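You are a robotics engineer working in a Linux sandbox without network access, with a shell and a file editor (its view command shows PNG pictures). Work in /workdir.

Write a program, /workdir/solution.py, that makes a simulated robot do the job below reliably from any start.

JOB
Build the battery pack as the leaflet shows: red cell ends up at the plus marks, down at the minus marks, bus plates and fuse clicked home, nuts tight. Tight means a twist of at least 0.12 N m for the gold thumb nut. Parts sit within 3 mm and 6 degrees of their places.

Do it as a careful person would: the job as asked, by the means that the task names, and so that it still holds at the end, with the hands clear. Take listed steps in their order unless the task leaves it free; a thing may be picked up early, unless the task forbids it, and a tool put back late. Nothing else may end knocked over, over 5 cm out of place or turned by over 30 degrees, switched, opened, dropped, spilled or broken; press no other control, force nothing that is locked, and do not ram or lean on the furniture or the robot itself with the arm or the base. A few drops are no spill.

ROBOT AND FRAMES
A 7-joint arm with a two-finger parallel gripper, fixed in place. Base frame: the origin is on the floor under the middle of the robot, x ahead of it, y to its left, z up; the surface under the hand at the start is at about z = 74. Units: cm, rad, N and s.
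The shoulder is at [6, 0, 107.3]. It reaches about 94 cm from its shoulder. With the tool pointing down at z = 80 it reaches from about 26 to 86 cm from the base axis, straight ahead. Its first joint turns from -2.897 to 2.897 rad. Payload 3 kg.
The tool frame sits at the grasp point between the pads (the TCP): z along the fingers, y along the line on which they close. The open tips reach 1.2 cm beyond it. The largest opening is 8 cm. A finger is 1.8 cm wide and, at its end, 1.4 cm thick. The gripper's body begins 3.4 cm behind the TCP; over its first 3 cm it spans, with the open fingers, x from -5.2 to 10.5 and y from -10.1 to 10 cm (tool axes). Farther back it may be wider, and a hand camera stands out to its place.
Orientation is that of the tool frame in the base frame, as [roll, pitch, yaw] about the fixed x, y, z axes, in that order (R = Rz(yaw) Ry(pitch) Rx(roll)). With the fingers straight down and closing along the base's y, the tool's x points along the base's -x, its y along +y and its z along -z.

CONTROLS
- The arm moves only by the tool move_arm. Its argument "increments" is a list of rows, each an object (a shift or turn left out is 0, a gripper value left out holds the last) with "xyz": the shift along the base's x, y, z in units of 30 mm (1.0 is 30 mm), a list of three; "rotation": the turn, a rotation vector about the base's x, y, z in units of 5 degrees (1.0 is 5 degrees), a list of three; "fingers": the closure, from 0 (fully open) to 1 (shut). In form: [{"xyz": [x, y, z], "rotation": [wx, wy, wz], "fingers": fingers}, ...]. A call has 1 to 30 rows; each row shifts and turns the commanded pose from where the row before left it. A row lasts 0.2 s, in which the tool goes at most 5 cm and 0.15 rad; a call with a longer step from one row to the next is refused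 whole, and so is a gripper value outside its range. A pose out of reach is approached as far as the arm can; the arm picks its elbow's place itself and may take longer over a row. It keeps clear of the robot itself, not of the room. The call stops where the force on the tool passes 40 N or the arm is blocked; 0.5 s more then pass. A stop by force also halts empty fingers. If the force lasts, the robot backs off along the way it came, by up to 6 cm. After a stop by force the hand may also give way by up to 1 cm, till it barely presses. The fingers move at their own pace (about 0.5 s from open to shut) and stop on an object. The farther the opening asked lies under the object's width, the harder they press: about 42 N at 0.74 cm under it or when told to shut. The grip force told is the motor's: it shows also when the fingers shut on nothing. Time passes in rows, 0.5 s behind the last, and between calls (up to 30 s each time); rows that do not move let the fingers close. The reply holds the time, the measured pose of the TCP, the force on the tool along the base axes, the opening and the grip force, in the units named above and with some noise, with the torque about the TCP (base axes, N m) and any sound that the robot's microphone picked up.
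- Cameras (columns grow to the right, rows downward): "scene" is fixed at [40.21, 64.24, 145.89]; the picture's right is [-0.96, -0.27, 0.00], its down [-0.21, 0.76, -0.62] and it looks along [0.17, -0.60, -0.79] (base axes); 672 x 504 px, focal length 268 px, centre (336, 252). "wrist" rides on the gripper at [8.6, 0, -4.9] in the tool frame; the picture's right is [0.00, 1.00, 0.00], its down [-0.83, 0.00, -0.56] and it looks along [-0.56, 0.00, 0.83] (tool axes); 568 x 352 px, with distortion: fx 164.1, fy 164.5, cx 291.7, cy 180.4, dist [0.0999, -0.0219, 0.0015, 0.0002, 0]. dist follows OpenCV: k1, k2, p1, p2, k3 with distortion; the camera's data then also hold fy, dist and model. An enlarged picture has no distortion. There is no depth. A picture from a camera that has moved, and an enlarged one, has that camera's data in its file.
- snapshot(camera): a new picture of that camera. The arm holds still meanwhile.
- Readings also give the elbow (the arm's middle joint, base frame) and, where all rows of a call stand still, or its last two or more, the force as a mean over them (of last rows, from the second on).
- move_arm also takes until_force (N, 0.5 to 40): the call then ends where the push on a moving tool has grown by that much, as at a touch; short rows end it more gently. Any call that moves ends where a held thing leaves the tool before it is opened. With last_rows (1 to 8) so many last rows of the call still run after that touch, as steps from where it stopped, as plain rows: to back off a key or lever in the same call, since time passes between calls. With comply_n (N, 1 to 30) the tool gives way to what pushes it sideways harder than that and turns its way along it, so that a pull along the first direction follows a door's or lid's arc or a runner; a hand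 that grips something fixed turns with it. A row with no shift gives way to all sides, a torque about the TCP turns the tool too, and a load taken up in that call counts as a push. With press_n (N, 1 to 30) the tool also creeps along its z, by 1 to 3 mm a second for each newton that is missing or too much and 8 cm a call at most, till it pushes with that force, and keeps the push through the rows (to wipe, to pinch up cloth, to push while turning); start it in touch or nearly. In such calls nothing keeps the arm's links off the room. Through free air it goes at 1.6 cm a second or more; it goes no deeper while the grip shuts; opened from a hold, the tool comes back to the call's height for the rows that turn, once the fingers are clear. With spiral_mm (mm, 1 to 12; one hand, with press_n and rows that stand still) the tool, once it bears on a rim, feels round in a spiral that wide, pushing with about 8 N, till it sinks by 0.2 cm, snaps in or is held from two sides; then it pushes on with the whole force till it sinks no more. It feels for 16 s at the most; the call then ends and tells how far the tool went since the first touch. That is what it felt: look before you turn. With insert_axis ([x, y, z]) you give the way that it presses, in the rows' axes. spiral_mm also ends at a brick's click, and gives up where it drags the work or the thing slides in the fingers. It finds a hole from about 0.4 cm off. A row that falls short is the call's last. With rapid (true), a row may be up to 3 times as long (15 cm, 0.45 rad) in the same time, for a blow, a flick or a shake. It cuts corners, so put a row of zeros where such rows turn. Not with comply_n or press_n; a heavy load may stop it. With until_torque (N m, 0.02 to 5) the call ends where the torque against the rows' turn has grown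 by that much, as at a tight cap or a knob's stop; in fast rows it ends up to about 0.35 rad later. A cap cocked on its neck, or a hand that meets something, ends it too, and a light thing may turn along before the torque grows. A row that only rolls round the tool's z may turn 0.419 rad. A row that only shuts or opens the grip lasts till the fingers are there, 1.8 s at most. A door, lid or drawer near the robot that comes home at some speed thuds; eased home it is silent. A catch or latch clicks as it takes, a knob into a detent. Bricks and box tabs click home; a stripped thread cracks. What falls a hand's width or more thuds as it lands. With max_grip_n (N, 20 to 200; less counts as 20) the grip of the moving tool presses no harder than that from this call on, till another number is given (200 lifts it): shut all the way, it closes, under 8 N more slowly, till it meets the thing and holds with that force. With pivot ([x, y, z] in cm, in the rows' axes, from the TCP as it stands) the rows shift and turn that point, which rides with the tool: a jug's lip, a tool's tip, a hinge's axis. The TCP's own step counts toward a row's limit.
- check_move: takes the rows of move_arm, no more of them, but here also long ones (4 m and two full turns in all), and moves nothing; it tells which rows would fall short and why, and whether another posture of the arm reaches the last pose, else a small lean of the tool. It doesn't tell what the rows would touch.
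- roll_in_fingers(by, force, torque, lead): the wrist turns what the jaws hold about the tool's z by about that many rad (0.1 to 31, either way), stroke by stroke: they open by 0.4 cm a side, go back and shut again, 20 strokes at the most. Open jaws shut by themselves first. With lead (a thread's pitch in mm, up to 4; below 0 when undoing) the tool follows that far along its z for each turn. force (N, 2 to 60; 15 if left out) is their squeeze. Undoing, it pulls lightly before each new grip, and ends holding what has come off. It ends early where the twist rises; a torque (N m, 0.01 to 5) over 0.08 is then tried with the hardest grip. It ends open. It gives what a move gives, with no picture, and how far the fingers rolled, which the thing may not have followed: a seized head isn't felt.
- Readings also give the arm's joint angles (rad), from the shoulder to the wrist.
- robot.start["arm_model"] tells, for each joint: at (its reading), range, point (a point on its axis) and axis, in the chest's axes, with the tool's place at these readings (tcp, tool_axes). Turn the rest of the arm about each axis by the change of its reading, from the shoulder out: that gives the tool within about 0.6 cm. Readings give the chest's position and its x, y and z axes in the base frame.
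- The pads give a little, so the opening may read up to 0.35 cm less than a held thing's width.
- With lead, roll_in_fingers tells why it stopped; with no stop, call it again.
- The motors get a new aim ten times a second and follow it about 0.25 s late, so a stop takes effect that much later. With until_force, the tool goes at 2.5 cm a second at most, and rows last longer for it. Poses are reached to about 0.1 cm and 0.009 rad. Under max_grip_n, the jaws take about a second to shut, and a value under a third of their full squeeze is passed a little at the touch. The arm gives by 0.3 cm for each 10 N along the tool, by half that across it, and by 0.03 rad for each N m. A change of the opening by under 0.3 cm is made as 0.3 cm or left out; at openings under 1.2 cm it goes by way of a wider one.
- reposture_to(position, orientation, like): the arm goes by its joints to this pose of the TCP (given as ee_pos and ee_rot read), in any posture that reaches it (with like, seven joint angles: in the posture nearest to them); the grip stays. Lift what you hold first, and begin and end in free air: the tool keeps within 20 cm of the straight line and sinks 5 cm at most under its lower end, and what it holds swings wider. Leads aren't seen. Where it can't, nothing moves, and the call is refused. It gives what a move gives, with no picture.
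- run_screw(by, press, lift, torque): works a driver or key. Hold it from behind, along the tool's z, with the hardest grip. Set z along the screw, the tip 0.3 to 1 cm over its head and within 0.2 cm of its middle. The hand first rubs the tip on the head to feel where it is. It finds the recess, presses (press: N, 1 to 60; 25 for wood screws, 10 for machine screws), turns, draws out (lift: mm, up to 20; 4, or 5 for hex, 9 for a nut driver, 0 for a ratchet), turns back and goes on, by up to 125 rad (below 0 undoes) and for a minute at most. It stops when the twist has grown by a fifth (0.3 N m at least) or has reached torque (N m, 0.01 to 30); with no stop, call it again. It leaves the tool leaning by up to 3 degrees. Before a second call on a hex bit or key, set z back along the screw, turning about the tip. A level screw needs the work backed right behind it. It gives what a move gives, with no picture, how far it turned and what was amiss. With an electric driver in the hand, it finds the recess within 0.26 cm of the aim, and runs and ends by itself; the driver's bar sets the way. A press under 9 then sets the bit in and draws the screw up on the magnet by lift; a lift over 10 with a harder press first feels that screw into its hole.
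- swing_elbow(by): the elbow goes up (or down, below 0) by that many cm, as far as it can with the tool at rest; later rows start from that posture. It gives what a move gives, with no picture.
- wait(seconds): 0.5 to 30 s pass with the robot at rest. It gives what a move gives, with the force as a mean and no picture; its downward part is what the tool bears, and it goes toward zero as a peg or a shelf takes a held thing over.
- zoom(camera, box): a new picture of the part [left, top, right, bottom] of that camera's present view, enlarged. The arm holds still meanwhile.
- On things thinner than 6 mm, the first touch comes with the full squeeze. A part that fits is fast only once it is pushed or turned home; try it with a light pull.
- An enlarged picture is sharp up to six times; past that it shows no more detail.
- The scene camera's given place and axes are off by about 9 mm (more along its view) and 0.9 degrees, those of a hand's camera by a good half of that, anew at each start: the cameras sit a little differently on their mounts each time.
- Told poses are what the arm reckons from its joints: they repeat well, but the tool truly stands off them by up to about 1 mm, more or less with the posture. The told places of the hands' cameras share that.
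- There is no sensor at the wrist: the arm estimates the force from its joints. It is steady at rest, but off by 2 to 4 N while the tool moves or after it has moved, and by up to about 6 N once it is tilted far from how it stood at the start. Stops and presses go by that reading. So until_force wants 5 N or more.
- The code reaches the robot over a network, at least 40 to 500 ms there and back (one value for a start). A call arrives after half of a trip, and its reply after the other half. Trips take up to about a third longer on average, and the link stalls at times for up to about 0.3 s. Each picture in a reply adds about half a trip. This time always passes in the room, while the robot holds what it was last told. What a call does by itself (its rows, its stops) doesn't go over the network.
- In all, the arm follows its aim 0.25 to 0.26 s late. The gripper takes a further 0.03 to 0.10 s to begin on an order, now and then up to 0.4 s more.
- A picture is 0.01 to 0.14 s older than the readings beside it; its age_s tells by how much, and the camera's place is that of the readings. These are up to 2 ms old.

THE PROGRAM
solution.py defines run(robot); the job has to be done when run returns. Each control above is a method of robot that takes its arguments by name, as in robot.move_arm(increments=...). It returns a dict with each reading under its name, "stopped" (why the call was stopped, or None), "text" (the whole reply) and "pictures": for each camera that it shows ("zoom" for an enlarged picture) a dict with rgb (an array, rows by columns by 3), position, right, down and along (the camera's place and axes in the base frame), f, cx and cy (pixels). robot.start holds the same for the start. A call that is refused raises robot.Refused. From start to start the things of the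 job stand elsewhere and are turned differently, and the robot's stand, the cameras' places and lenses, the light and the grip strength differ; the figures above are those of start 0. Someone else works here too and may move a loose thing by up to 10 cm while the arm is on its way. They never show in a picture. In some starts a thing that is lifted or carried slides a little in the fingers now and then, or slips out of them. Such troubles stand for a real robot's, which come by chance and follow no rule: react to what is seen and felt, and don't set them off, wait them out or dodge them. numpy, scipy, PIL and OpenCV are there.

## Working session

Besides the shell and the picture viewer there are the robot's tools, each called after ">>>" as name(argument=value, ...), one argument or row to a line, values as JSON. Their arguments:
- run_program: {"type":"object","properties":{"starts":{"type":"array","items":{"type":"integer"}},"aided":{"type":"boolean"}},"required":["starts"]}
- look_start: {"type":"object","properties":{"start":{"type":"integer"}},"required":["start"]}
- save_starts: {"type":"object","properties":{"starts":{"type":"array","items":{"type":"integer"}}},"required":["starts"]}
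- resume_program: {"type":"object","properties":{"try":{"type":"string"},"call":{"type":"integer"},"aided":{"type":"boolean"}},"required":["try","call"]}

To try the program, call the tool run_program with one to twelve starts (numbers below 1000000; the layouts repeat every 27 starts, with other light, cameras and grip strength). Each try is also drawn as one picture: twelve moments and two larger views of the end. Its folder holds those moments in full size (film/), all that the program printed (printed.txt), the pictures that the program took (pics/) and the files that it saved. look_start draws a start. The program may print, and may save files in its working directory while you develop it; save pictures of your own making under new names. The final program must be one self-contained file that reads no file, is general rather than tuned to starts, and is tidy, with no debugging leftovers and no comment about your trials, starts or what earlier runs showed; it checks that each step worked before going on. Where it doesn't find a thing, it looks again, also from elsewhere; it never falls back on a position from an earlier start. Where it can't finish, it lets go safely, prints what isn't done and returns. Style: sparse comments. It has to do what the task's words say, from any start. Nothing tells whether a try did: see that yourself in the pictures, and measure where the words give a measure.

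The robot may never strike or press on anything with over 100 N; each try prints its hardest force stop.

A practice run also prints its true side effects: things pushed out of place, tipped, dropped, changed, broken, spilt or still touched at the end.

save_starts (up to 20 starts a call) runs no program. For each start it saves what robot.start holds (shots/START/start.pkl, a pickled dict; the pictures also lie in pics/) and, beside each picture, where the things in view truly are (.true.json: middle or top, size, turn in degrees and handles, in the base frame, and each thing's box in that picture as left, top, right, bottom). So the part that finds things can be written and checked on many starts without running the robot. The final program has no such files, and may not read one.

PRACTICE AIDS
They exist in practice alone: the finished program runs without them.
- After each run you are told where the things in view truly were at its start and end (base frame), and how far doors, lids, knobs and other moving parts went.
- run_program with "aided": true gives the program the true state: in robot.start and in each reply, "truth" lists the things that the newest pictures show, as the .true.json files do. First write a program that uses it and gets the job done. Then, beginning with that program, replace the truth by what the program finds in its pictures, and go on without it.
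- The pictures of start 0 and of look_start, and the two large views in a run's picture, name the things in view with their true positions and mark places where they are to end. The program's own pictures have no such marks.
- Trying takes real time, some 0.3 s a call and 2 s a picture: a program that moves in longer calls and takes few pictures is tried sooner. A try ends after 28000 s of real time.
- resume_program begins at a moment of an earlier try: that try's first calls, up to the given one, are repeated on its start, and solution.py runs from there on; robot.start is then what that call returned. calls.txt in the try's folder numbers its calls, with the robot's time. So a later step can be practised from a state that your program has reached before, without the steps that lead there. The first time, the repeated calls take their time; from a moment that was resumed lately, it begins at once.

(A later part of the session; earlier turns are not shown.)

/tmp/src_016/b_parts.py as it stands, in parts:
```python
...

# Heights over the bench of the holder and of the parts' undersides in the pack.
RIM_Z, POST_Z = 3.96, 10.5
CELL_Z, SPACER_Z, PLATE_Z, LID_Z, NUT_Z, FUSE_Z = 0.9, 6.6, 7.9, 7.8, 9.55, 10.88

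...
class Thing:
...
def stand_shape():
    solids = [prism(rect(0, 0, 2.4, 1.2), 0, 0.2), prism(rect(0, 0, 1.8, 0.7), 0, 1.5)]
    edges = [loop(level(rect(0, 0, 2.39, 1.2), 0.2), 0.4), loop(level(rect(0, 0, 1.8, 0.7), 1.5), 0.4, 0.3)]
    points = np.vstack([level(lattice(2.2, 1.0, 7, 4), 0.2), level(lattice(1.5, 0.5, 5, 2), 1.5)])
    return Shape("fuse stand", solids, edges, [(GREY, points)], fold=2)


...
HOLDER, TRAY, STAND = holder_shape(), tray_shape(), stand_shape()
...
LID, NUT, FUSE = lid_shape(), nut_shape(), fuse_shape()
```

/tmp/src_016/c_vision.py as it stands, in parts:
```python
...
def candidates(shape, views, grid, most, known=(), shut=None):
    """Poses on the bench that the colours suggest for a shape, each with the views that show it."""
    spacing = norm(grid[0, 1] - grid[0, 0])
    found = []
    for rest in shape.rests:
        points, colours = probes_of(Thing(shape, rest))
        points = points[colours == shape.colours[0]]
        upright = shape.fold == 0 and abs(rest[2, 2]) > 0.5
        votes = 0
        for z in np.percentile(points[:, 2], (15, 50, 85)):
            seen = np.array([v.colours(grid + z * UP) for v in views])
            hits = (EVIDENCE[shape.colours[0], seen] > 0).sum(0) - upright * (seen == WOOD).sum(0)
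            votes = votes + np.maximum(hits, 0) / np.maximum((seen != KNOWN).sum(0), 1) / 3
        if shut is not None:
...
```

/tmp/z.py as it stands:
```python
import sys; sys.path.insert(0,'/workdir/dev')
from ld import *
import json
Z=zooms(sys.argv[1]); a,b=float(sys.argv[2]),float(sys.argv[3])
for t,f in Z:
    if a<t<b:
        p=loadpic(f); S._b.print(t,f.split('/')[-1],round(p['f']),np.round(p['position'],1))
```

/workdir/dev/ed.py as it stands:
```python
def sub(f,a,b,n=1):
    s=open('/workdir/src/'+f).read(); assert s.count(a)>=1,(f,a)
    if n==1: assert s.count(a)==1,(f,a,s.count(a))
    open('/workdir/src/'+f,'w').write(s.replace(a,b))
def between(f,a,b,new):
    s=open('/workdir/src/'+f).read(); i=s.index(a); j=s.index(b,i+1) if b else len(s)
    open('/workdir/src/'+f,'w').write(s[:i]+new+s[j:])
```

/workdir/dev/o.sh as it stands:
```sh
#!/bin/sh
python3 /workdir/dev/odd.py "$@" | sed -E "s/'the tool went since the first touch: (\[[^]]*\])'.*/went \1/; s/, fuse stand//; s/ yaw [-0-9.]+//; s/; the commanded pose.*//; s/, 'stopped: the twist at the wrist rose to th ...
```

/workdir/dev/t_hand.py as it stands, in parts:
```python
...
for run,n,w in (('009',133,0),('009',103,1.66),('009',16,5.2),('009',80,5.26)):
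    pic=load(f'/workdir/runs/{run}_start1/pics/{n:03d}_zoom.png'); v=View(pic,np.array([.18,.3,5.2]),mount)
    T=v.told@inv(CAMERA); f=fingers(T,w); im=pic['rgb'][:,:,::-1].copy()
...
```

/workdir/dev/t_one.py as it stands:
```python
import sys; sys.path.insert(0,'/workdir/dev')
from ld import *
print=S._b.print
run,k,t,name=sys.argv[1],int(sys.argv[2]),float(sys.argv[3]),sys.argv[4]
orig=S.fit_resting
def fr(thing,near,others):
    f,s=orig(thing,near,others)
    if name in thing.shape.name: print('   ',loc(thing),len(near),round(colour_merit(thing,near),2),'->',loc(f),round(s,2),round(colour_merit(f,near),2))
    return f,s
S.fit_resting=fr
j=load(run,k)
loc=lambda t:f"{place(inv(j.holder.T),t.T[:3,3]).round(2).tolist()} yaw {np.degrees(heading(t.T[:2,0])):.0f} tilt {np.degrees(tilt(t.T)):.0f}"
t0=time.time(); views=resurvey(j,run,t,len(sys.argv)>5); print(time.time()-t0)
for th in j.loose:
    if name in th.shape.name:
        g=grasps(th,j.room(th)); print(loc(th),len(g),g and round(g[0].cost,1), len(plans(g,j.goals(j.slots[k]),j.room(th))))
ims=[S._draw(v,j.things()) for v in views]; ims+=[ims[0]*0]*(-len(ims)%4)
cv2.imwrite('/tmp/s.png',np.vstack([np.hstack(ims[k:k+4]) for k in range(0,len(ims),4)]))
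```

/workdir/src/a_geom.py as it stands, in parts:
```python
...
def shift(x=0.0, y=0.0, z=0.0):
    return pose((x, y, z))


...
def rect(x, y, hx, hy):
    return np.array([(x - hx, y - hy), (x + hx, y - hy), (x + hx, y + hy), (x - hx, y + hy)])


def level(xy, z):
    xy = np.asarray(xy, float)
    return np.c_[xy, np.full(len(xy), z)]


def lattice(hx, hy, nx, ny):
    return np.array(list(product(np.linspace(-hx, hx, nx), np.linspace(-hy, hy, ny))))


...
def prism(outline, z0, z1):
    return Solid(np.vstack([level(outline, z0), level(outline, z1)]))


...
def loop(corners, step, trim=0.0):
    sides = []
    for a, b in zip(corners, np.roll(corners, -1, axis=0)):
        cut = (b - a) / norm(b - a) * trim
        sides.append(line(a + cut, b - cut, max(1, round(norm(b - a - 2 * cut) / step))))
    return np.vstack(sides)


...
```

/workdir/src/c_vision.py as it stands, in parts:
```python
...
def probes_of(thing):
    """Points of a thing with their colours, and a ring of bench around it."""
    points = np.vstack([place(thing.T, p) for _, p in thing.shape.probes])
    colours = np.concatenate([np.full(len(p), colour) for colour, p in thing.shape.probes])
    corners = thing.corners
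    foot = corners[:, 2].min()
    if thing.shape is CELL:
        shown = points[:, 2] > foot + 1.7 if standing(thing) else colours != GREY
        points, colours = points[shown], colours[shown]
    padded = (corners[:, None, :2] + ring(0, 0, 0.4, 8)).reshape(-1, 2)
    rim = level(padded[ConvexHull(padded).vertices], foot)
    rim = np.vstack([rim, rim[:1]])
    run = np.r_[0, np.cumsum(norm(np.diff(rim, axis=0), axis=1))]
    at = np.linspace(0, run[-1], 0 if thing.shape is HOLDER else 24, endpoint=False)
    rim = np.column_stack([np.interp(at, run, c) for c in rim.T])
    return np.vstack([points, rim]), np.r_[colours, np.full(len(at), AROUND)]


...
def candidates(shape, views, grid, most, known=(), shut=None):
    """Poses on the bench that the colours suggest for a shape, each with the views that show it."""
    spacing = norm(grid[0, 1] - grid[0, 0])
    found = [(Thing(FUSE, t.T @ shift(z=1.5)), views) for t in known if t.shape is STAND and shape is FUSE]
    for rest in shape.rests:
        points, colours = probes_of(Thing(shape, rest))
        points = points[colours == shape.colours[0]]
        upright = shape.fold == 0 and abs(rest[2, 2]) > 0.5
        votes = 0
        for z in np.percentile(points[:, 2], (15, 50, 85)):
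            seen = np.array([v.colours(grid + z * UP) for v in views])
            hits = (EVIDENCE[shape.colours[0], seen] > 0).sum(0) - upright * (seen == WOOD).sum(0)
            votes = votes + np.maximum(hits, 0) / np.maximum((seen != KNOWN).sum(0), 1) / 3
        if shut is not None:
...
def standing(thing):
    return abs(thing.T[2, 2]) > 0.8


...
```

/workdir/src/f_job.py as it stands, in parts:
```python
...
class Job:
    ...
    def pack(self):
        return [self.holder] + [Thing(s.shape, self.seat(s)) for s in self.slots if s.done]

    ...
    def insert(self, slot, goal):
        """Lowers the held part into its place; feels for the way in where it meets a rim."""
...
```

```bash
cd /workdir && dev/o.sh 028_start18 | head -50; grep -E "survey" runs/028_start18/log.txt | grep -oE "^\[[0-9]+\]|\['jig[^]]*\]|fuse\[[^']*" | tr '\n' ' ' | cut -c1-900; grep -B4 -A3 "passed its limit" runs/028_start18/log.txt | cut -c1-200
```

```text
== 028_start18
[76] survey d001 [jig, leaflet, tray] cell:8 lid:1 bus plate:2 fuse:1 spacer:1 nut:2
[331] part d031 [0.0, -0.0, -0.0] sup 0.68 tilt 179.6 True
[479] blocked 0.31
   [496] z 83.88 w 1.44 F [0.1, -5.4, 7.7] [went [-0.06, 0.07, -0.01]
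   [932] z 85.0 w 2.66 F [1.4, -2.3, -2.1] ['fingers rolled: 6.912', 'strokes: 5' TIGHT]
[1648] relook d073 fuse [63.73, 41.12, 75.06] tilt 93.8 d [-0.05, -0.34, 0.0] sup 0.32 col 0.00
!!! fuse: the fuse is no longer where it was seen
[1686] survey d074 [jig, tray, leaflet] fuse:1
[1697] relook d075 fuse [63.68, 41.46, 75.06] tilt 92.9 d [-0.11, -0.06, 0.0] sup 0.34 col 0.78
!!! fuse: the fuse is no longer where it was seen
[1752] survey d076 [jig, tray, leaflet] fuse:1
!!! fuse: no way to take hold of a fuse
[1806] relook d078 fuse [63.53, 41.54, 75.03] tilt 93.1 d [-0.26, 0.05, 0.0] sup 0.34 col 0.84
!!! fuse: the fuse is no longer where it was seen
[1844] survey d079 [jig, tray, leaflet] fuse:1
[1860] relook d080 fuse [63.79, 41.93, 74.48] tilt 90.0 d [-0.57, 0.09, 0.0] sup 0.38 col 0.75
!!! fuse: the fuse is no longer where it was seen
[1914] survey d081 [jig, tray, leaflet] fuse:1
[1927] relook d082 fuse [63.77, 41.91, 74.48] tilt 90.0 d [-0.44, 0.56, 0.0] sup 0.42 col 0.80
!!! fuse: the fuse is no longer where it was seen
[1964] survey d083 [jig, tray, leaflet] fuse:1
[1976] relook d084 fuse [63.33, 42.26, 74.48] tilt 90.0 d [0.0, -0.16, 0.0] sup 0.24 col 0.00
!!! fuse: the fuse is no longer where it was seen
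[2015] survey d085 [jig, tray, leaflet] fuse:1
[2025] relook d086 fuse [63.83, 41.96, 75.03] tilt 92.1 d [0.08, 0.46, 0.0] sup 0.30 col 0.97
!!! fuse: the fuse is no longer where it was seen
[2080] survey d087 [jig, tray, leaflet] fuse:1
   [2084] z 101.27 w 7.97 F [-0.2, -0.8, -0.7] ['out of reach, approached as far as the arm can: row 3 (row 3: joint 3 at its end (1 is at the shoulder); short by 2.2 cm and 0.0 rad)']
[2098] relook d088 fuse [63.68, 41.26, 74.48] tilt 90.0 d [-0.43, -0.15, 0.0] sup 0.34 col 0.00
!!! fuse: the fuse is no longer where it was seen
!!! Not done: fuse
[76] ['jig', 'leaflet', 'tray', 'fuse stand'] fuse[64.1, 41.7, 75.0]t94 [1686] ['jig', 'tray', 'fuse stand', 'leaflet'] fuse[64.1, 41.8, 75.0]t93 [1752] ['jig', 'tray', 'fuse stand', 'leaflet'] fuse[64.6, 42.1, 74.4]t99 [1797] ['jig', 'tray', 'fuse stand', 'leaflet'] fuse[64.1, 41.8, 75.0]t93 [1844] ['jig', 'tray', 'fuse stand', 'leaflet'] fuse[64.6, 42.1, 74.5]t90 [1914] ['jig', 'tray', 'fuse stand', 'leaflet'] fuse[64.5, 41.6, 74.5]t90 [1964] ['jig', 'tray', 'fuse stand', 'leaflet'] fuse[63.7, 42.3, 74.5]t90 [2015] ['jig', 'tray', 'fuse stand', 'leaflet'] fuse[64.1, 41.8, 75.0]t92 [2080] ['jig', 'tray', 'fuse stand', 'leaflet'] fuse[64.4, 41.7, 74.5]t90 
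```

```bash
cd /workdir && python3 - <<'E'
import sys; sys.path.insert(0,'/workdir/dev')
from ed import *
sub('c_vision.py','''    found = [(Thing(FUSE, t.T @ shift(z=1.5)), views) for t in known if t.shape is STAND and shape is FUSE]
    for rest in shape.rests:
''','''    found = []
    for rest in shape.rests + [shift(z=STAND_Z)] * (shape is FUSE):
''')
sub('c_vision.py','''    at = np.linspace(0, run[-1], 0 if thing.shape is HOLDER else 24, endpoint=False)
''','''    mounted = thing.shape in (HOLDER, FUSE) and standing(thing)
    at = np.linspace(0, run[-1], 0 if mounted else 24, endpoint=False)
''')
sub('b_parts.py','''# Heights over the bench of the holder and of the parts' undersides in the pack.
RIM_Z, POST_Z = 3.96, 10.5
''','''# Heights over the bench of the holder, the fuse's stand and the parts' undersides in the pack.
RIM_Z, POST_Z, STAND_Z = 3.96, 10.5, 1.5
''')
sub('b_parts.py','''prism(rect(0, 0, 1.8, 0.7), 0, 1.5)]''','''prism(rect(0, 0, 1.8, 0.7), 0, STAND_Z)]''')
sub('b_parts.py','''loop(level(rect(0, 0, 1.8, 0.7), 1.5), 0.4, 0.3)]''','''loop(level(rect(0, 0, 1.8, 0.7), STAND_Z), 0.4, 0.3)]''')
sub('b_parts.py','''level(lattice(1.5, 0.5, 5, 2), 1.5)])''','''level(lattice(1.5, 0.5, 5, 2), STAND_Z)])''')
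E
./build.sh; sed -i 's/^t0=time.time(); views/if k==0: j.fixtures=j.fixtures[:1]\nt0=time.time(); views/' dev/t_one.py; python3 dev/t_one.py 028_start18 0 76 fuse; python3 dev/t_one.py 028_start18 14 1686 fuse; python3 /tmp/z.py 027_start18 430 600 | awk '{printf "%s:%s:%s ", $1, $2, $3}' | sed 's/_zoom.png//g'
```

```text
    [-7.55, 15.14, 0.44] yaw -42 tilt 90 7 1.11 -> [-7.65, 15.22, 0.44] yaw -40 tilt 90 0.6 0.99
    [-8.39, 14.58, 0.44] yaw 47 tilt 90 7 1.01 -> [-8.92, 14.54, 0.53] yaw 45 tilt 87 0.73 0.0
    [-8.01, 14.44, 0.44] yaw -122 tilt 90 7 0.92 -> [-7.53, 14.57, 0.54] yaw -131 tilt 87 0.75 0.0
    [-8.53, 15.31, 0.44] yaw -45 tilt 90 7 1.27 -> [-8.68, 15.18, 0.44] yaw -46 tilt 90 0.62 1.02
    [18.39, 14.07, 0.44] yaw 136 tilt 90 6 1.22 -> [17.89, 13.37, 1.06] yaw 131 tilt 94 0.67 1.17
    [18.41, 14.03, 0.44] yaw 138 tilt 90 6 1.22 -> [17.89, 13.38, 1.04] yaw 131 tilt 94 0.67 1.16
    [-1.25, 6.79, 0.44] yaw -36 tilt 90 11 0.61 -> [-1.23, 6.57, 0.44] yaw -30 tilt 90 0.58 0.43
    [-0.71, 5.75, 0.44] yaw 128 tilt 90 11 0.38 -> [-0.59, 5.86, 0.44] yaw 126 tilt 90 0.52 0.0
    [-0.73, 7.21, 0.44] yaw -118 tilt 90 11 0.67 -> [-0.32, 7.74, -0.01] yaw -111 tilt 100 0.66 0.0
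    [-7.55, 15.13, 0.44] yaw -42 tilt 90 7 1.09 -> [-7.65, 15.22, 0.44] yaw -40 tilt 90 0.6 0.99
    [-8.39, 14.56, 0.44] yaw 47 tilt 90 7 1.01 -> [-8.92, 14.54, 0.53] yaw 45 tilt 87 0.74 0.0
    [-7.6, 14.53, 0.44] yaw -128 tilt 90 7 0.76 -> [-7.48, 14.62, 0.31] yaw -132 tilt 79 0.76 0.0
    [-7.56, 15.14, 0.44] yaw -42 tilt 90 7 1.09 -> [-7.64, 15.22, 0.44] yaw -40 tilt 90 0.61 0.95
    [-0.36, 7.04, 0.44] yaw -22 tilt 90 11 0.52 -> [-0.27, 6.96, 0.44] yaw -19 tilt 90 0.59 0.24
    [-0.06, 6.53, 0.44] yaw 148 tilt 90 11 0.54 -> [0.0, 6.32, 0.44] yaw 150 tilt 90 0.66 0.0
    [-0.09, 6.5, 0.44] yaw 150 tilt 90 11 0.54 -> [0.0, 6.32, 0.44] yaw 151 tilt 90 0.66 0.0
    [-8.52, 15.24, 0.44] yaw -49 tilt 90 7 1.26 -> [-8.67, 15.18, 0.44] yaw -47 tilt 90 0.62 1.02
    [-8.64, 14.56, 0.44] yaw 42 tilt 90 7 0.85 -> [-8.93, 14.54, 0.53] yaw 45 tilt 87 0.75 0.0
    [-8.03, 14.45, 0.44] yaw -122 tilt 90 7 0.84 -> [-7.53, 14.57, 0.54] yaw -131 tilt 87 0.75 0.0
    [-8.54, 15.24, 0.44] yaw -48 tilt 90 7 1.24 -> [-8.67, 15.18, 0.44] yaw -46 tilt 90 0.64 1.02
    [17.63, 13.71, 1.5] yaw -44 tilt 0 6 2.01 -> [17.55, 13.72, 1.5] yaw -44 tilt 0 0.88 1.83
    [17.63, 13.7, 1.5] yaw 136 tilt 0 6 2.02 -> [17.55, 13.72, 1.5] yaw 136 tilt 0 0.87 1.83
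    [-15.72, 8.21, 0.4] yaw 46 tilt 0 6 1.39 -> [-15.65, 8.22, 0.4] yaw 45 tilt 0 0.43 1.28
    [-16.79, 9.83, 0.4] yaw -42 tilt 0 6 1.21 -> [-16.9, 9.79, 0.4] yaw -47 tilt 0 0.46 1.21
    [-16.96, 9.66, 0.4] yaw 129 tilt 0 6 1.21 -> [-16.9, 9.8, 0.4] yaw 133 tilt 0 0.44 1.2
    [-26.31, 29.36, 0.0] yaw -58 tilt 0 3 0.62 -> [-26.24, 29.8, 0.0] yaw -41 tilt 0 0.2 0.56
    [-26.12, 29.54, 0.0] yaw 117 tilt 0 3 0.67 -> [-26.25, 29.76, 0.0] yaw 131 tilt 0 0.19 0.51
    [17.53, 13.51, 0.0] yaw -45 tilt 0 6 2.12 -> [17.55, 13.69, 0.0] yaw -45 tilt 0 0.91 1.86
    [17.53, 13.49, 0.0] yaw 135 tilt 0 6 2.11 -> [17.55, 13.69, 0.0] yaw 135 tilt 0 0.91 1.83
25.24903655052185
[17.55, 13.72, 1.5] yaw -44 tilt 0 44 0.0 16
    [18.19, 14.35, 0.44] yaw 136 tilt 90 6 1.25 -> [17.68, 13.73, 1.02] yaw 130 tilt 93 0.63 1.24
    [18.17, 14.36, 0.44] yaw 136 tilt 90 6 1.25 -> [17.93, 14.38, 0.44] yaw 134 tilt 90 0.54 0.91
    [16.47, 14.35, 0.44] yaw 133 tilt 90 6 0.82 -> [16.77, 14.36, 0.44] yaw 136 tilt 90 0.53 0.75
    [16.47, 14.34, 0.44] yaw 133 tilt 90 6 0.82 -> [16.78, 14.37, 0.44] yaw 137 tilt 90 0.53 0.74
    [17.41, 13.96, 1.5] yaw -45 tilt 0 6 1.99 -> [17.4, 14.0, 1.5] yaw -44 tilt 0 0.87 1.97
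    [17.39, 13.98, 1.5] yaw 134 tilt 0 6 2.01 -> [17.4, 14.0, 1.5] yaw 136 tilt 0 0.86 1.94
    [18.03, 14.06, 1.5] yaw -22 tilt 0 6 1.17 -> [17.41, 14.0, 1.5] yaw -44 tilt 0 0.87 1.97
    [18.03, 13.98, 1.5] yaw 134 tilt 0 6 1.18 -> [17.4, 14.0, 1.5] yaw 136 tilt 0 0.87 1.94
    [17.21, 13.59, 1.5] yaw -45 tilt 0 6 1.63 -> [17.4, 14.0, 1.5] yaw -44 tilt 0 0.88 1.97
    [17.21, 13.59, 1.5] yaw 135 tilt 0 6 1.62 -> [17.37, 14.09, 1.58] yaw 136 tilt 5 0.95 1.61
2.694227457046509
[17.4, 14.0, 1.5] yaw -44 tilt 0 43 0.0 16
431.2:365:275 438.2:368:275 455.1:379:516 465.8:387:830 471.5:393:820 475.7:398:728 480.6:401:728 516.9:415:517 522.0:421:828 526.1:427:827 530.5:432:808 535.1:435:795 554.1:451:517 560.6:458:470 564.5:464:326 569.9:468:266 575.0:471:265 595.4:481:521 
```

```bash
cd /workdir; ls; ls dev; cat build.sh; wc -l src/*.py
```

```text
base.py
build.sh
dev
log.txt
mont.py
pics
runs
shots
solution.py
src
start0
summ.py
table.txt
col.py
debug.py
dims.py
dr.py
dr.sh
ed.py
final_v1.py
fit_holder.py
ld.py
log.txt
mc.py
o.sh
odd.py
res.sh
rp.py
rs.sh
stat.py
t_cell.py
t_col.py
t_col2.py
t_det.py
t_fuse.py
t_h.py
t_hand.py
t_nut.py
t_one.py
t_plan.py
t_sup.py
t_sur.py
t_x.py
tri.py
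tri2.py
tri3.py
vis0.py
#!/bin/sh
cd /workdir
if [ "$1" = final ]; then cat src/[a-z]_*.py | grep -v '^ *DEBUG(' > solution.py; else cat src/[a-z]_*.py dev/debug.py > solution.py; fi
python3 -c "import solution"
  128 src/a_geom.py
  173 src/b_parts.py
  431 src/c_vision.py
  277 src/d_plan.py
  134 src/e_arm.py
  739 src/f_job.py
 1882 total
```

```bash
cd /workdir; cat src/a_geom.py src/b_parts.py
```

```text
"""Builds the battery pack: cells, spacer, bus plates, lid, thumb nuts, fuse.

Lengths are in cm, angles in rad; poses are 4x4 matrices in the base frame.
"""
from contextlib import suppress
from dataclasses import dataclass, field
from functools import partial
from itertools import product

import cv2
import numpy as np
from numpy.linalg import inv, norm
from scipy.optimize import least_squares
from scipy.spatial import ConvexHull
from scipy.spatial.transform import Rotation

PI = np.pi
UP = np.array([0.0, 0.0, 1.0])


# ---------------------------------------------------------------- geometry

def pose(xyz=(0, 0, 0), turn=(0, 0, 0)):
    T = np.eye(4)
    T[:3, :3] = Rotation.from_rotvec(turn).as_matrix()
    T[:3, 3] = xyz
    return T


def shift(x=0.0, y=0.0, z=0.0):
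    return pose((x, y, z))


def spin(x=0.0, y=0.0, z=0.0):
    return pose(turn=(x, y, z))


def place(T, points):
    return np.asarray(points, float) @ T[:3, :3].T + T[:3, 3]


def rotvec(T):
    return Rotation.from_matrix(T[:3, :3]).as_rotvec()


def unit(v):
    return v / (norm(v) + 1e-12)


def heading(v):
    return np.arctan2(v[1], v[0])


def tilt(T):
    return np.arccos(np.clip(T[2, 2], -1, 1))


def apart(A, B):
    return norm(A[:2, 3] - B[:2, 3])


def ring(x, y, r, n=12):
    a = (np.arange(n) + 0.5) * 2 * PI / n
    return np.c_[x + r * np.cos(a), y + r * np.sin(a)]


def rect(x, y, hx, hy):
    return np.array([(x - hx, y - hy), (x + hx, y - hy), (x + hx, y + hy), (x - hx, y + hy)])


def level(xy, z):
    xy = np.asarray(xy, float)
    return np.c_[xy, np.full(len(xy), z)]


def lattice(hx, hy, nx, ny):
    return np.array(list(product(np.linspace(-hx, hx, nx), np.linspace(-hy, hy, ny))))


class Solid:
    """The convex hull of some corners."""

    def __init__(self, corners):
        self.corners = np.asarray(corners, float)
        self.planes = np.unique(ConvexHull(self.corners).equations.round(5), axis=0)

    def contains(self, point):
        return (self.planes @ np.r_[point, 1]).max() < 0

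    def hides(self, points, eye, margin):
        start = points @ self.planes[:, :3].T + self.planes[:, 3] - margin
        rate = (eye - points) @ self.planes[:, :3].T
        t = -start / np.where(abs(rate) < 1e-9, 1e-9, rate)
        enter = np.where(rate <= -1e-9, t, 0).max(1)
        leave = np.where(rate > -1e-9, t, 1).min(1)
        return leave > enter


def prism(outline, z0, z1):
    return Solid(np.vstack([level(outline, z0), level(outline, z1)]))


# An edge is an array of samples, each a point and a direction.

def line(a, b, n):
    a, b = np.array(a, float), np.array(b, float)
    t = (np.arange(n)[:, None] + 0.5) / n
    return np.c_[a + t * (b - a), np.tile((b - a) / norm(b - a), (n, 1))]


def loop(corners, step, trim=0.0):
    sides = []
    for a, b in zip(corners, np.roll(corners, -1, axis=0)):
        cut = (b - a) / norm(b - a) * trim
        sides.append(line(a + cut, b - cut, max(1, round(norm(b - a - 2 * cut) / step))))
    return np.vstack(sides)


def circle(x, y, z, r, n):
    d = ring(0, 0, 1, n)
    return np.c_[level(d * r + (x, y), z), -d[:, 1], d[:, 0], np.zeros(n)]


def flanks(x, y, r, z0, z1, n, eye):
    d = eye[:2] - (x, y)
    angles = heading(d) + np.array([-1, 1]) * np.arccos(min(r / max(norm(d), 1e-6), 1))
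    feet = np.c_[x + r * np.cos(angles), y + r * np.sin(angles)]
    return np.vstack([line((*p, z0), (*p, z1), n) for p in feet])


# ---------------------------------------------------------------- the parts

WOOD, GREEN, RED, BLUE, ORANGE, GOLD, PALE, GREY, DIM, BLACK, KNOWN, AROUND = range(12)

COLUMNS = (-3.75, -1.25, 1.25, 3.75)
POCKETS = list(product(COLUMNS, (-1.25, 1.25)))
PEGS = (-2.5, 2.5)
POSTS = (-6.2, 6.2)
SOCKET = -1.0

# Heights over the bench of the holder, the fuse's stand and the parts' undersides in the pack.
RIM_Z, POST_Z, STAND_Z = 3.96, 10.5, 1.5
CELL_Z, SPACER_Z, PLATE_Z, LID_Z, NUT_Z, FUSE_Z = 0.9, 6.6, 7.9, 7.8, 9.55, 10.88


@dataclass(eq=False)
class Shape:
    name: str
    solids: list
    edges: list
    probes: list                                  # (colour, points), main colour first
    rods: list = field(default_factory=list)      # (x, y, r, z0, z1, samples)
    rests: list = field(default_factory=lambda: [np.eye(4)])
    fold: int = 1                                 # symmetry about z; 0 is round

    def __post_init__(self):
        self.corners = np.vstack([s.corners for s in self.solids])
        self.middle = (self.corners.min(0) + self.corners.max(0)) / 2
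        self.radius = norm(self.corners - self.middle, axis=1).max()
        self.colours = [colour for colour, _ in self.probes]

    def outline(self, eye):
        return np.vstack(self.edges + [flanks(*rod, eye) for rod in self.rods])


@dataclass(eq=False)
class Thing:
    shape: Shape
    T: np.ndarray

    @property
    def middle(self):
        return place(self.T, self.shape.middle)

    @property
    def corners(self):
        return place(self.T, self.shape.corners)


def jig_shape():
    solids = [prism(rect(0, 0, 9.0, 3.8), 0, 0.4)]
    solids += [prism(rect(0, s * 2.95, 4.2, 0.25), 0, 1.2) for s in (-1, 1)]
    solids += [prism(rect(s * 7.45, 0, 0.3, 1.0), 0, 1.2) for s in (-1, 1)]
    return Shape("jig", solids, [loop(level(rect(0, 0, 8.985, 3.786), 0.4), 0.9)],
                 [(GREY, level(loop(level(rect(0, 0, 8.5, 3.4), 0), 1.5)[:, :2], 0.4))], fold=2)


def holder_shape():
    solids = [prism(rect(0, 0, 5.15, 2.65), 0, RIM_Z), prism(rect(0, 0, 7.1, 1.2), 0, 1.8)]
    edges = [loop(level(rect(0, 0, 5.152, 2.651), RIM_Z), 0.65)]
    edges += [circle(x, y, RIM_Z, 1.215, 14) for x, y in POCKETS]
    for x, y in product(COLUMNS, (-2.688, 2.688)):
        edges.append(loop(np.insert(rect(x, 2.795, 0.912, 0.965), 1, y, axis=1), 0.6))
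    rods = []
    for x in POSTS:
        solids += [prism(ring(x, 0, 0.47), 0, SPACER_Z), prism(ring(x, 0, 0.27), 0, POST_Z)]
        rods += [(x, 0, 0.45, 3.0, 6.3, 6), (x, 0, 0.24, 7.0, 10.1, 8)]
    probes = [(BLACK, level(lattice(4.9, 2.4, 9, 5), RIM_Z)), JIG.probes[0],
              (WOOD, loop(level(rect(0, 0, 9.8, 4.6), 0), 3)[:, :3])]
    return Shape("holder", solids, edges, probes, rods, fold=2)


def tray_shape():
    rings = list(product((-7.2, -2.4, 2.4, 7.2), (-2.4, 2.4)))
    solids = [prism(rect(0, 0, 9.4, 4.6), 0, 0.4)] + [prism(ring(x, y, 1.45), 0, 1.8) for x, y in rings]
    return Shape("tray", solids, [loop(level(rect(0, 0, 9.39, 4.59), 0.4), 0.9)],
                 [(GREY, level(lattice(9.1, 4.3, 11, 7), 0.4))], fold=2)


def stand_shape():
    solids = [prism(rect(0, 0, 2.4, 1.2), 0, 0.2), prism(rect(0, 0, 1.8, 0.7), 0, STAND_Z)]
    edges = [loop(level(rect(0, 0, 2.39, 1.2), 0.2), 0.4), loop(level(rect(0, 0, 1.8, 0.7), STAND_Z), 0.4, 0.3)]
    points = np.vstack([level(lattice(2.2, 1.0, 7, 4), 0.2), level(lattice(1.5, 0.5, 5, 2), STAND_Z)])
    return Shape("fuse stand", solids, edges, [(GREY, points)], fold=2)


def cell_shape():
    edges = [circle(0, 0, 3.42, 1.04, 20), circle(0, 0, 3.5, 0.49, 10), circle(0, 0, 2.2, 1.05, 20),
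             circle(0, 0, -3.48, 1.0, 20), circle(0, 0, -3.5, 0.85, 14)]
    probes = [(GREEN, np.vstack([level(ring(0, 0, 0.8, 6), z) for z in np.linspace(-2.9, 1.1, 7)])),
              (RED, np.vstack([level(ring(0, 0, 0.85, 10), z) for z in (3.0, 3.4)])),
              (GREY, level(ring(0, 0, 0.45, 10), -3.5))]
    rests = [shift(z=3.5), shift(z=3.5) @ spin(x=PI), shift(z=1.04) @ spin(y=PI / 2)]
    return Shape("cell", [prism(ring(0, 0, 1.06, 16), -3.5, 3.5)], edges, probes,
                 [(0, 0, 1.04, -3.3, 2.1, 16), (0, 0, 1.05, 2.3, 3.3, 3)], rests, 0)


def eared_slab(hx, hy, top):
    """The solids and edges that spacer and lid have in common."""
    ear = np.array([(5.3, 1.3), (5.6, 1.3), (6.85, 0.87), (7.1, 0.3)])
    ears = np.vstack([ear * s for s in product((-1, 1), repeat=2)])
    edges = [circle(x, 0, top, 0.293, 10) for x in POSTS]
    for s, z in product((-1, 1), (0, top)):
        edges.append(line((-hx, s * hy, z), (hx, s * hy, z), 14))
        edges += [line((t * hx, s * 1.4, z), (t * hx, s * hy, z), 4) for t in (-1, 1)]
    for s, t in product((-1, 1), repeat=2):
        edges.append(line((t * 5.6, s * 1.3, top), (t * 6.85, s * 0.87, top), 3))
    return [prism(rect(0, 0, hx, hy), 0, top), prism(ears, 0, top)], edges


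def spacer_shape():
    solids, edges = eared_slab(5.15, 2.645, 1.2)
    solids += [prism(rect(x, 0, 0.28, 0.28), 1.2, 1.85) for x in PEGS]
    edges += [circle(x, y, 1.2, 1.1, 12) for x, y in POCKETS]
    webs = np.vstack([lattice(4.95, 2.4, 5, 3), lattice(5.6, 0.9, 2, 2), lattice(6.7, 0.45, 2, 2)])
    return Shape("spacer", solids, edges,
                 [(GREY, np.vstack([level(webs, 1.2)] * 2 + [level(lattice(4.95, 2.45, 5, 2), 0.2)]))], fold=2)


def lid_shape():
    solids, edges = eared_slab(5.2, 2.62, 1.78)
    solids += [prism(rect(SOCKET, 0, 1.8, 0.69), 1.78, 3.08), prism(rect(2.6, 0, 0.4, 0.78), 1.78, 3.35)]
    edges += [loop(level(rect(SOCKET, 0, 1.8, 0.69), z), 0.35, 0.3) for z in (1.78, 3.08)]
    edges += [loop(level(rect(SOCKET + x, 0, 0.475, 0.125), 3.08), 0.2, 0.05) for x in (-0.83, 0.83)]
    edges += [loop(level(rect(2.6, 0, 0.4, 0.78), z), 0.35, 0.2) for z in (1.78, 3.35)]
    top = np.vstack([lattice(4.9, 2.35, 9, 2), lattice(6.7, 0.45, 2, 2), lattice(4.6, 0.8, 2, 2)])
    probes = [(BLUE, np.vstack([level(top, 1.78), level(lattice(4.9, 2.35, 5, 2), 0.2)])),
              (BLACK, level(lattice(1.4, 0.3, 5, 2) + (SOCKET, 0), 2.7)),
              (GOLD, level(lattice(0.15, 0.4, 2, 3) + (2.6, 0), 2.5))]
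    return Shape("lid", solids, edges, probes)


def plate_shape():
    rounded = np.vstack([rect(0, 0, 2.1, 1.7), rect(0, 0, 1.7, 2.1)])
    edges = [loop(level(rect(0, 0, 2.09, 2.09), z), 0.3, 0.6) for z in (0.03, 0.2)]
    edges += [circle(x, y, 0.2, 0.395, 10) for x, y in rect(0, 0, 1.25, 1.25)]
    edges += [loop(level(rect(0, 0, 0.735, 0.735), z), 0.3, 0.1) for z in (0.2, 1.16)]
    probes = [(ORANGE, loop(level(rect(0, 0, 1.88, 1.88), 0.2), 0.45, 0.3)[:, :3]),
              (BLACK, level(lattice(0.5, 0.5, 4, 4), 0.9)),
              (GREY, level(rect(0, 0, 1.25, 1.25), 0.2))]
    return Shape("bus plate", [prism(rounded, 0, 0.2), prism(rect(0, 0, 0.74, 0.74), 0.2, 1.17)],
                 edges, probes, fold=4)


def nut_shape():
    edges = [circle(0, 0, z, r, n) for z, r, n in
             ((1.2, 0.85, 24), (1.2, 0.285, 14), (0.19, 0.85, 24), (0, 0.6, 18), (0, 0.285, 14))]
    points = np.vstack([level(ring(0, 0, 0.62, 8), z) for z in (0.3, 1.1)])
    solids = [prism(ring(0, 0, 0.87, 16), 0.19, 1.2), prism(ring(0, 0, 0.61, 16), 0, 0.19)]
    rests = [np.eye(4), shift(z=1.2) @ spin(x=PI), shift(-0.6, 0, 0.85) @ spin(y=PI / 2)]
    return Shape("nut", solids, edges, [(GOLD, points)], [(0, 0, 0.87, 0.3, 1.1, 5), (0, 0, 0.6, 0, 0.15, 2)], rests, 0)


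def fuse_shape():
    solids = [prism(rect(0, 0, 1.44, 0.44), 0, 2.05)]
    edges = [loop(level(rect(0, 0, 1.425, 0.42), z), 0.25, 0.1) for z in (0, 2.05)]
    edges += [line((x, y, 0.1), (x, y, 1.95), 7) for x, y in rect(0, 0, 1.425, 0.42)]
    for x in (-0.83, 0.83):
        solids.append(prism(rect(x, 0, 0.4, 0.02), -1.25, 0))
        edges += [line((x + s, 0, -0.1), (x + s, 0, -0.9), 5) for s in (-0.42, 0.42)]
        edges.append(line((x - 0.22, 0, -1.25), (x + 0.22, 0, -1.25), 4))
    body = np.array(list(product(np.linspace(-1.25, 1.25, 4), (-0.3, 0.3), (0.2, 1.0, 1.85))))
    blades = np.array(list(product((-0.95, -0.7, 0.7, 0.95), (0,), (-0.6, -1.0))))
    return Shape("fuse", solids, edges, [(ORANGE, body), (GREY, blades)],
                 rests=[shift(0, 0.4, 0.44) @ spin(x=PI / 2)], fold=2)


JIG = jig_shape()
HOLDER, TRAY, STAND = holder_shape(), tray_shape(), stand_shape()
CELL, SPACER, PLATE = cell_shape(), spacer_shape(), plate_shape()
LID, NUT, FUSE = lid_shape(), nut_shape(), fuse_shape()
```

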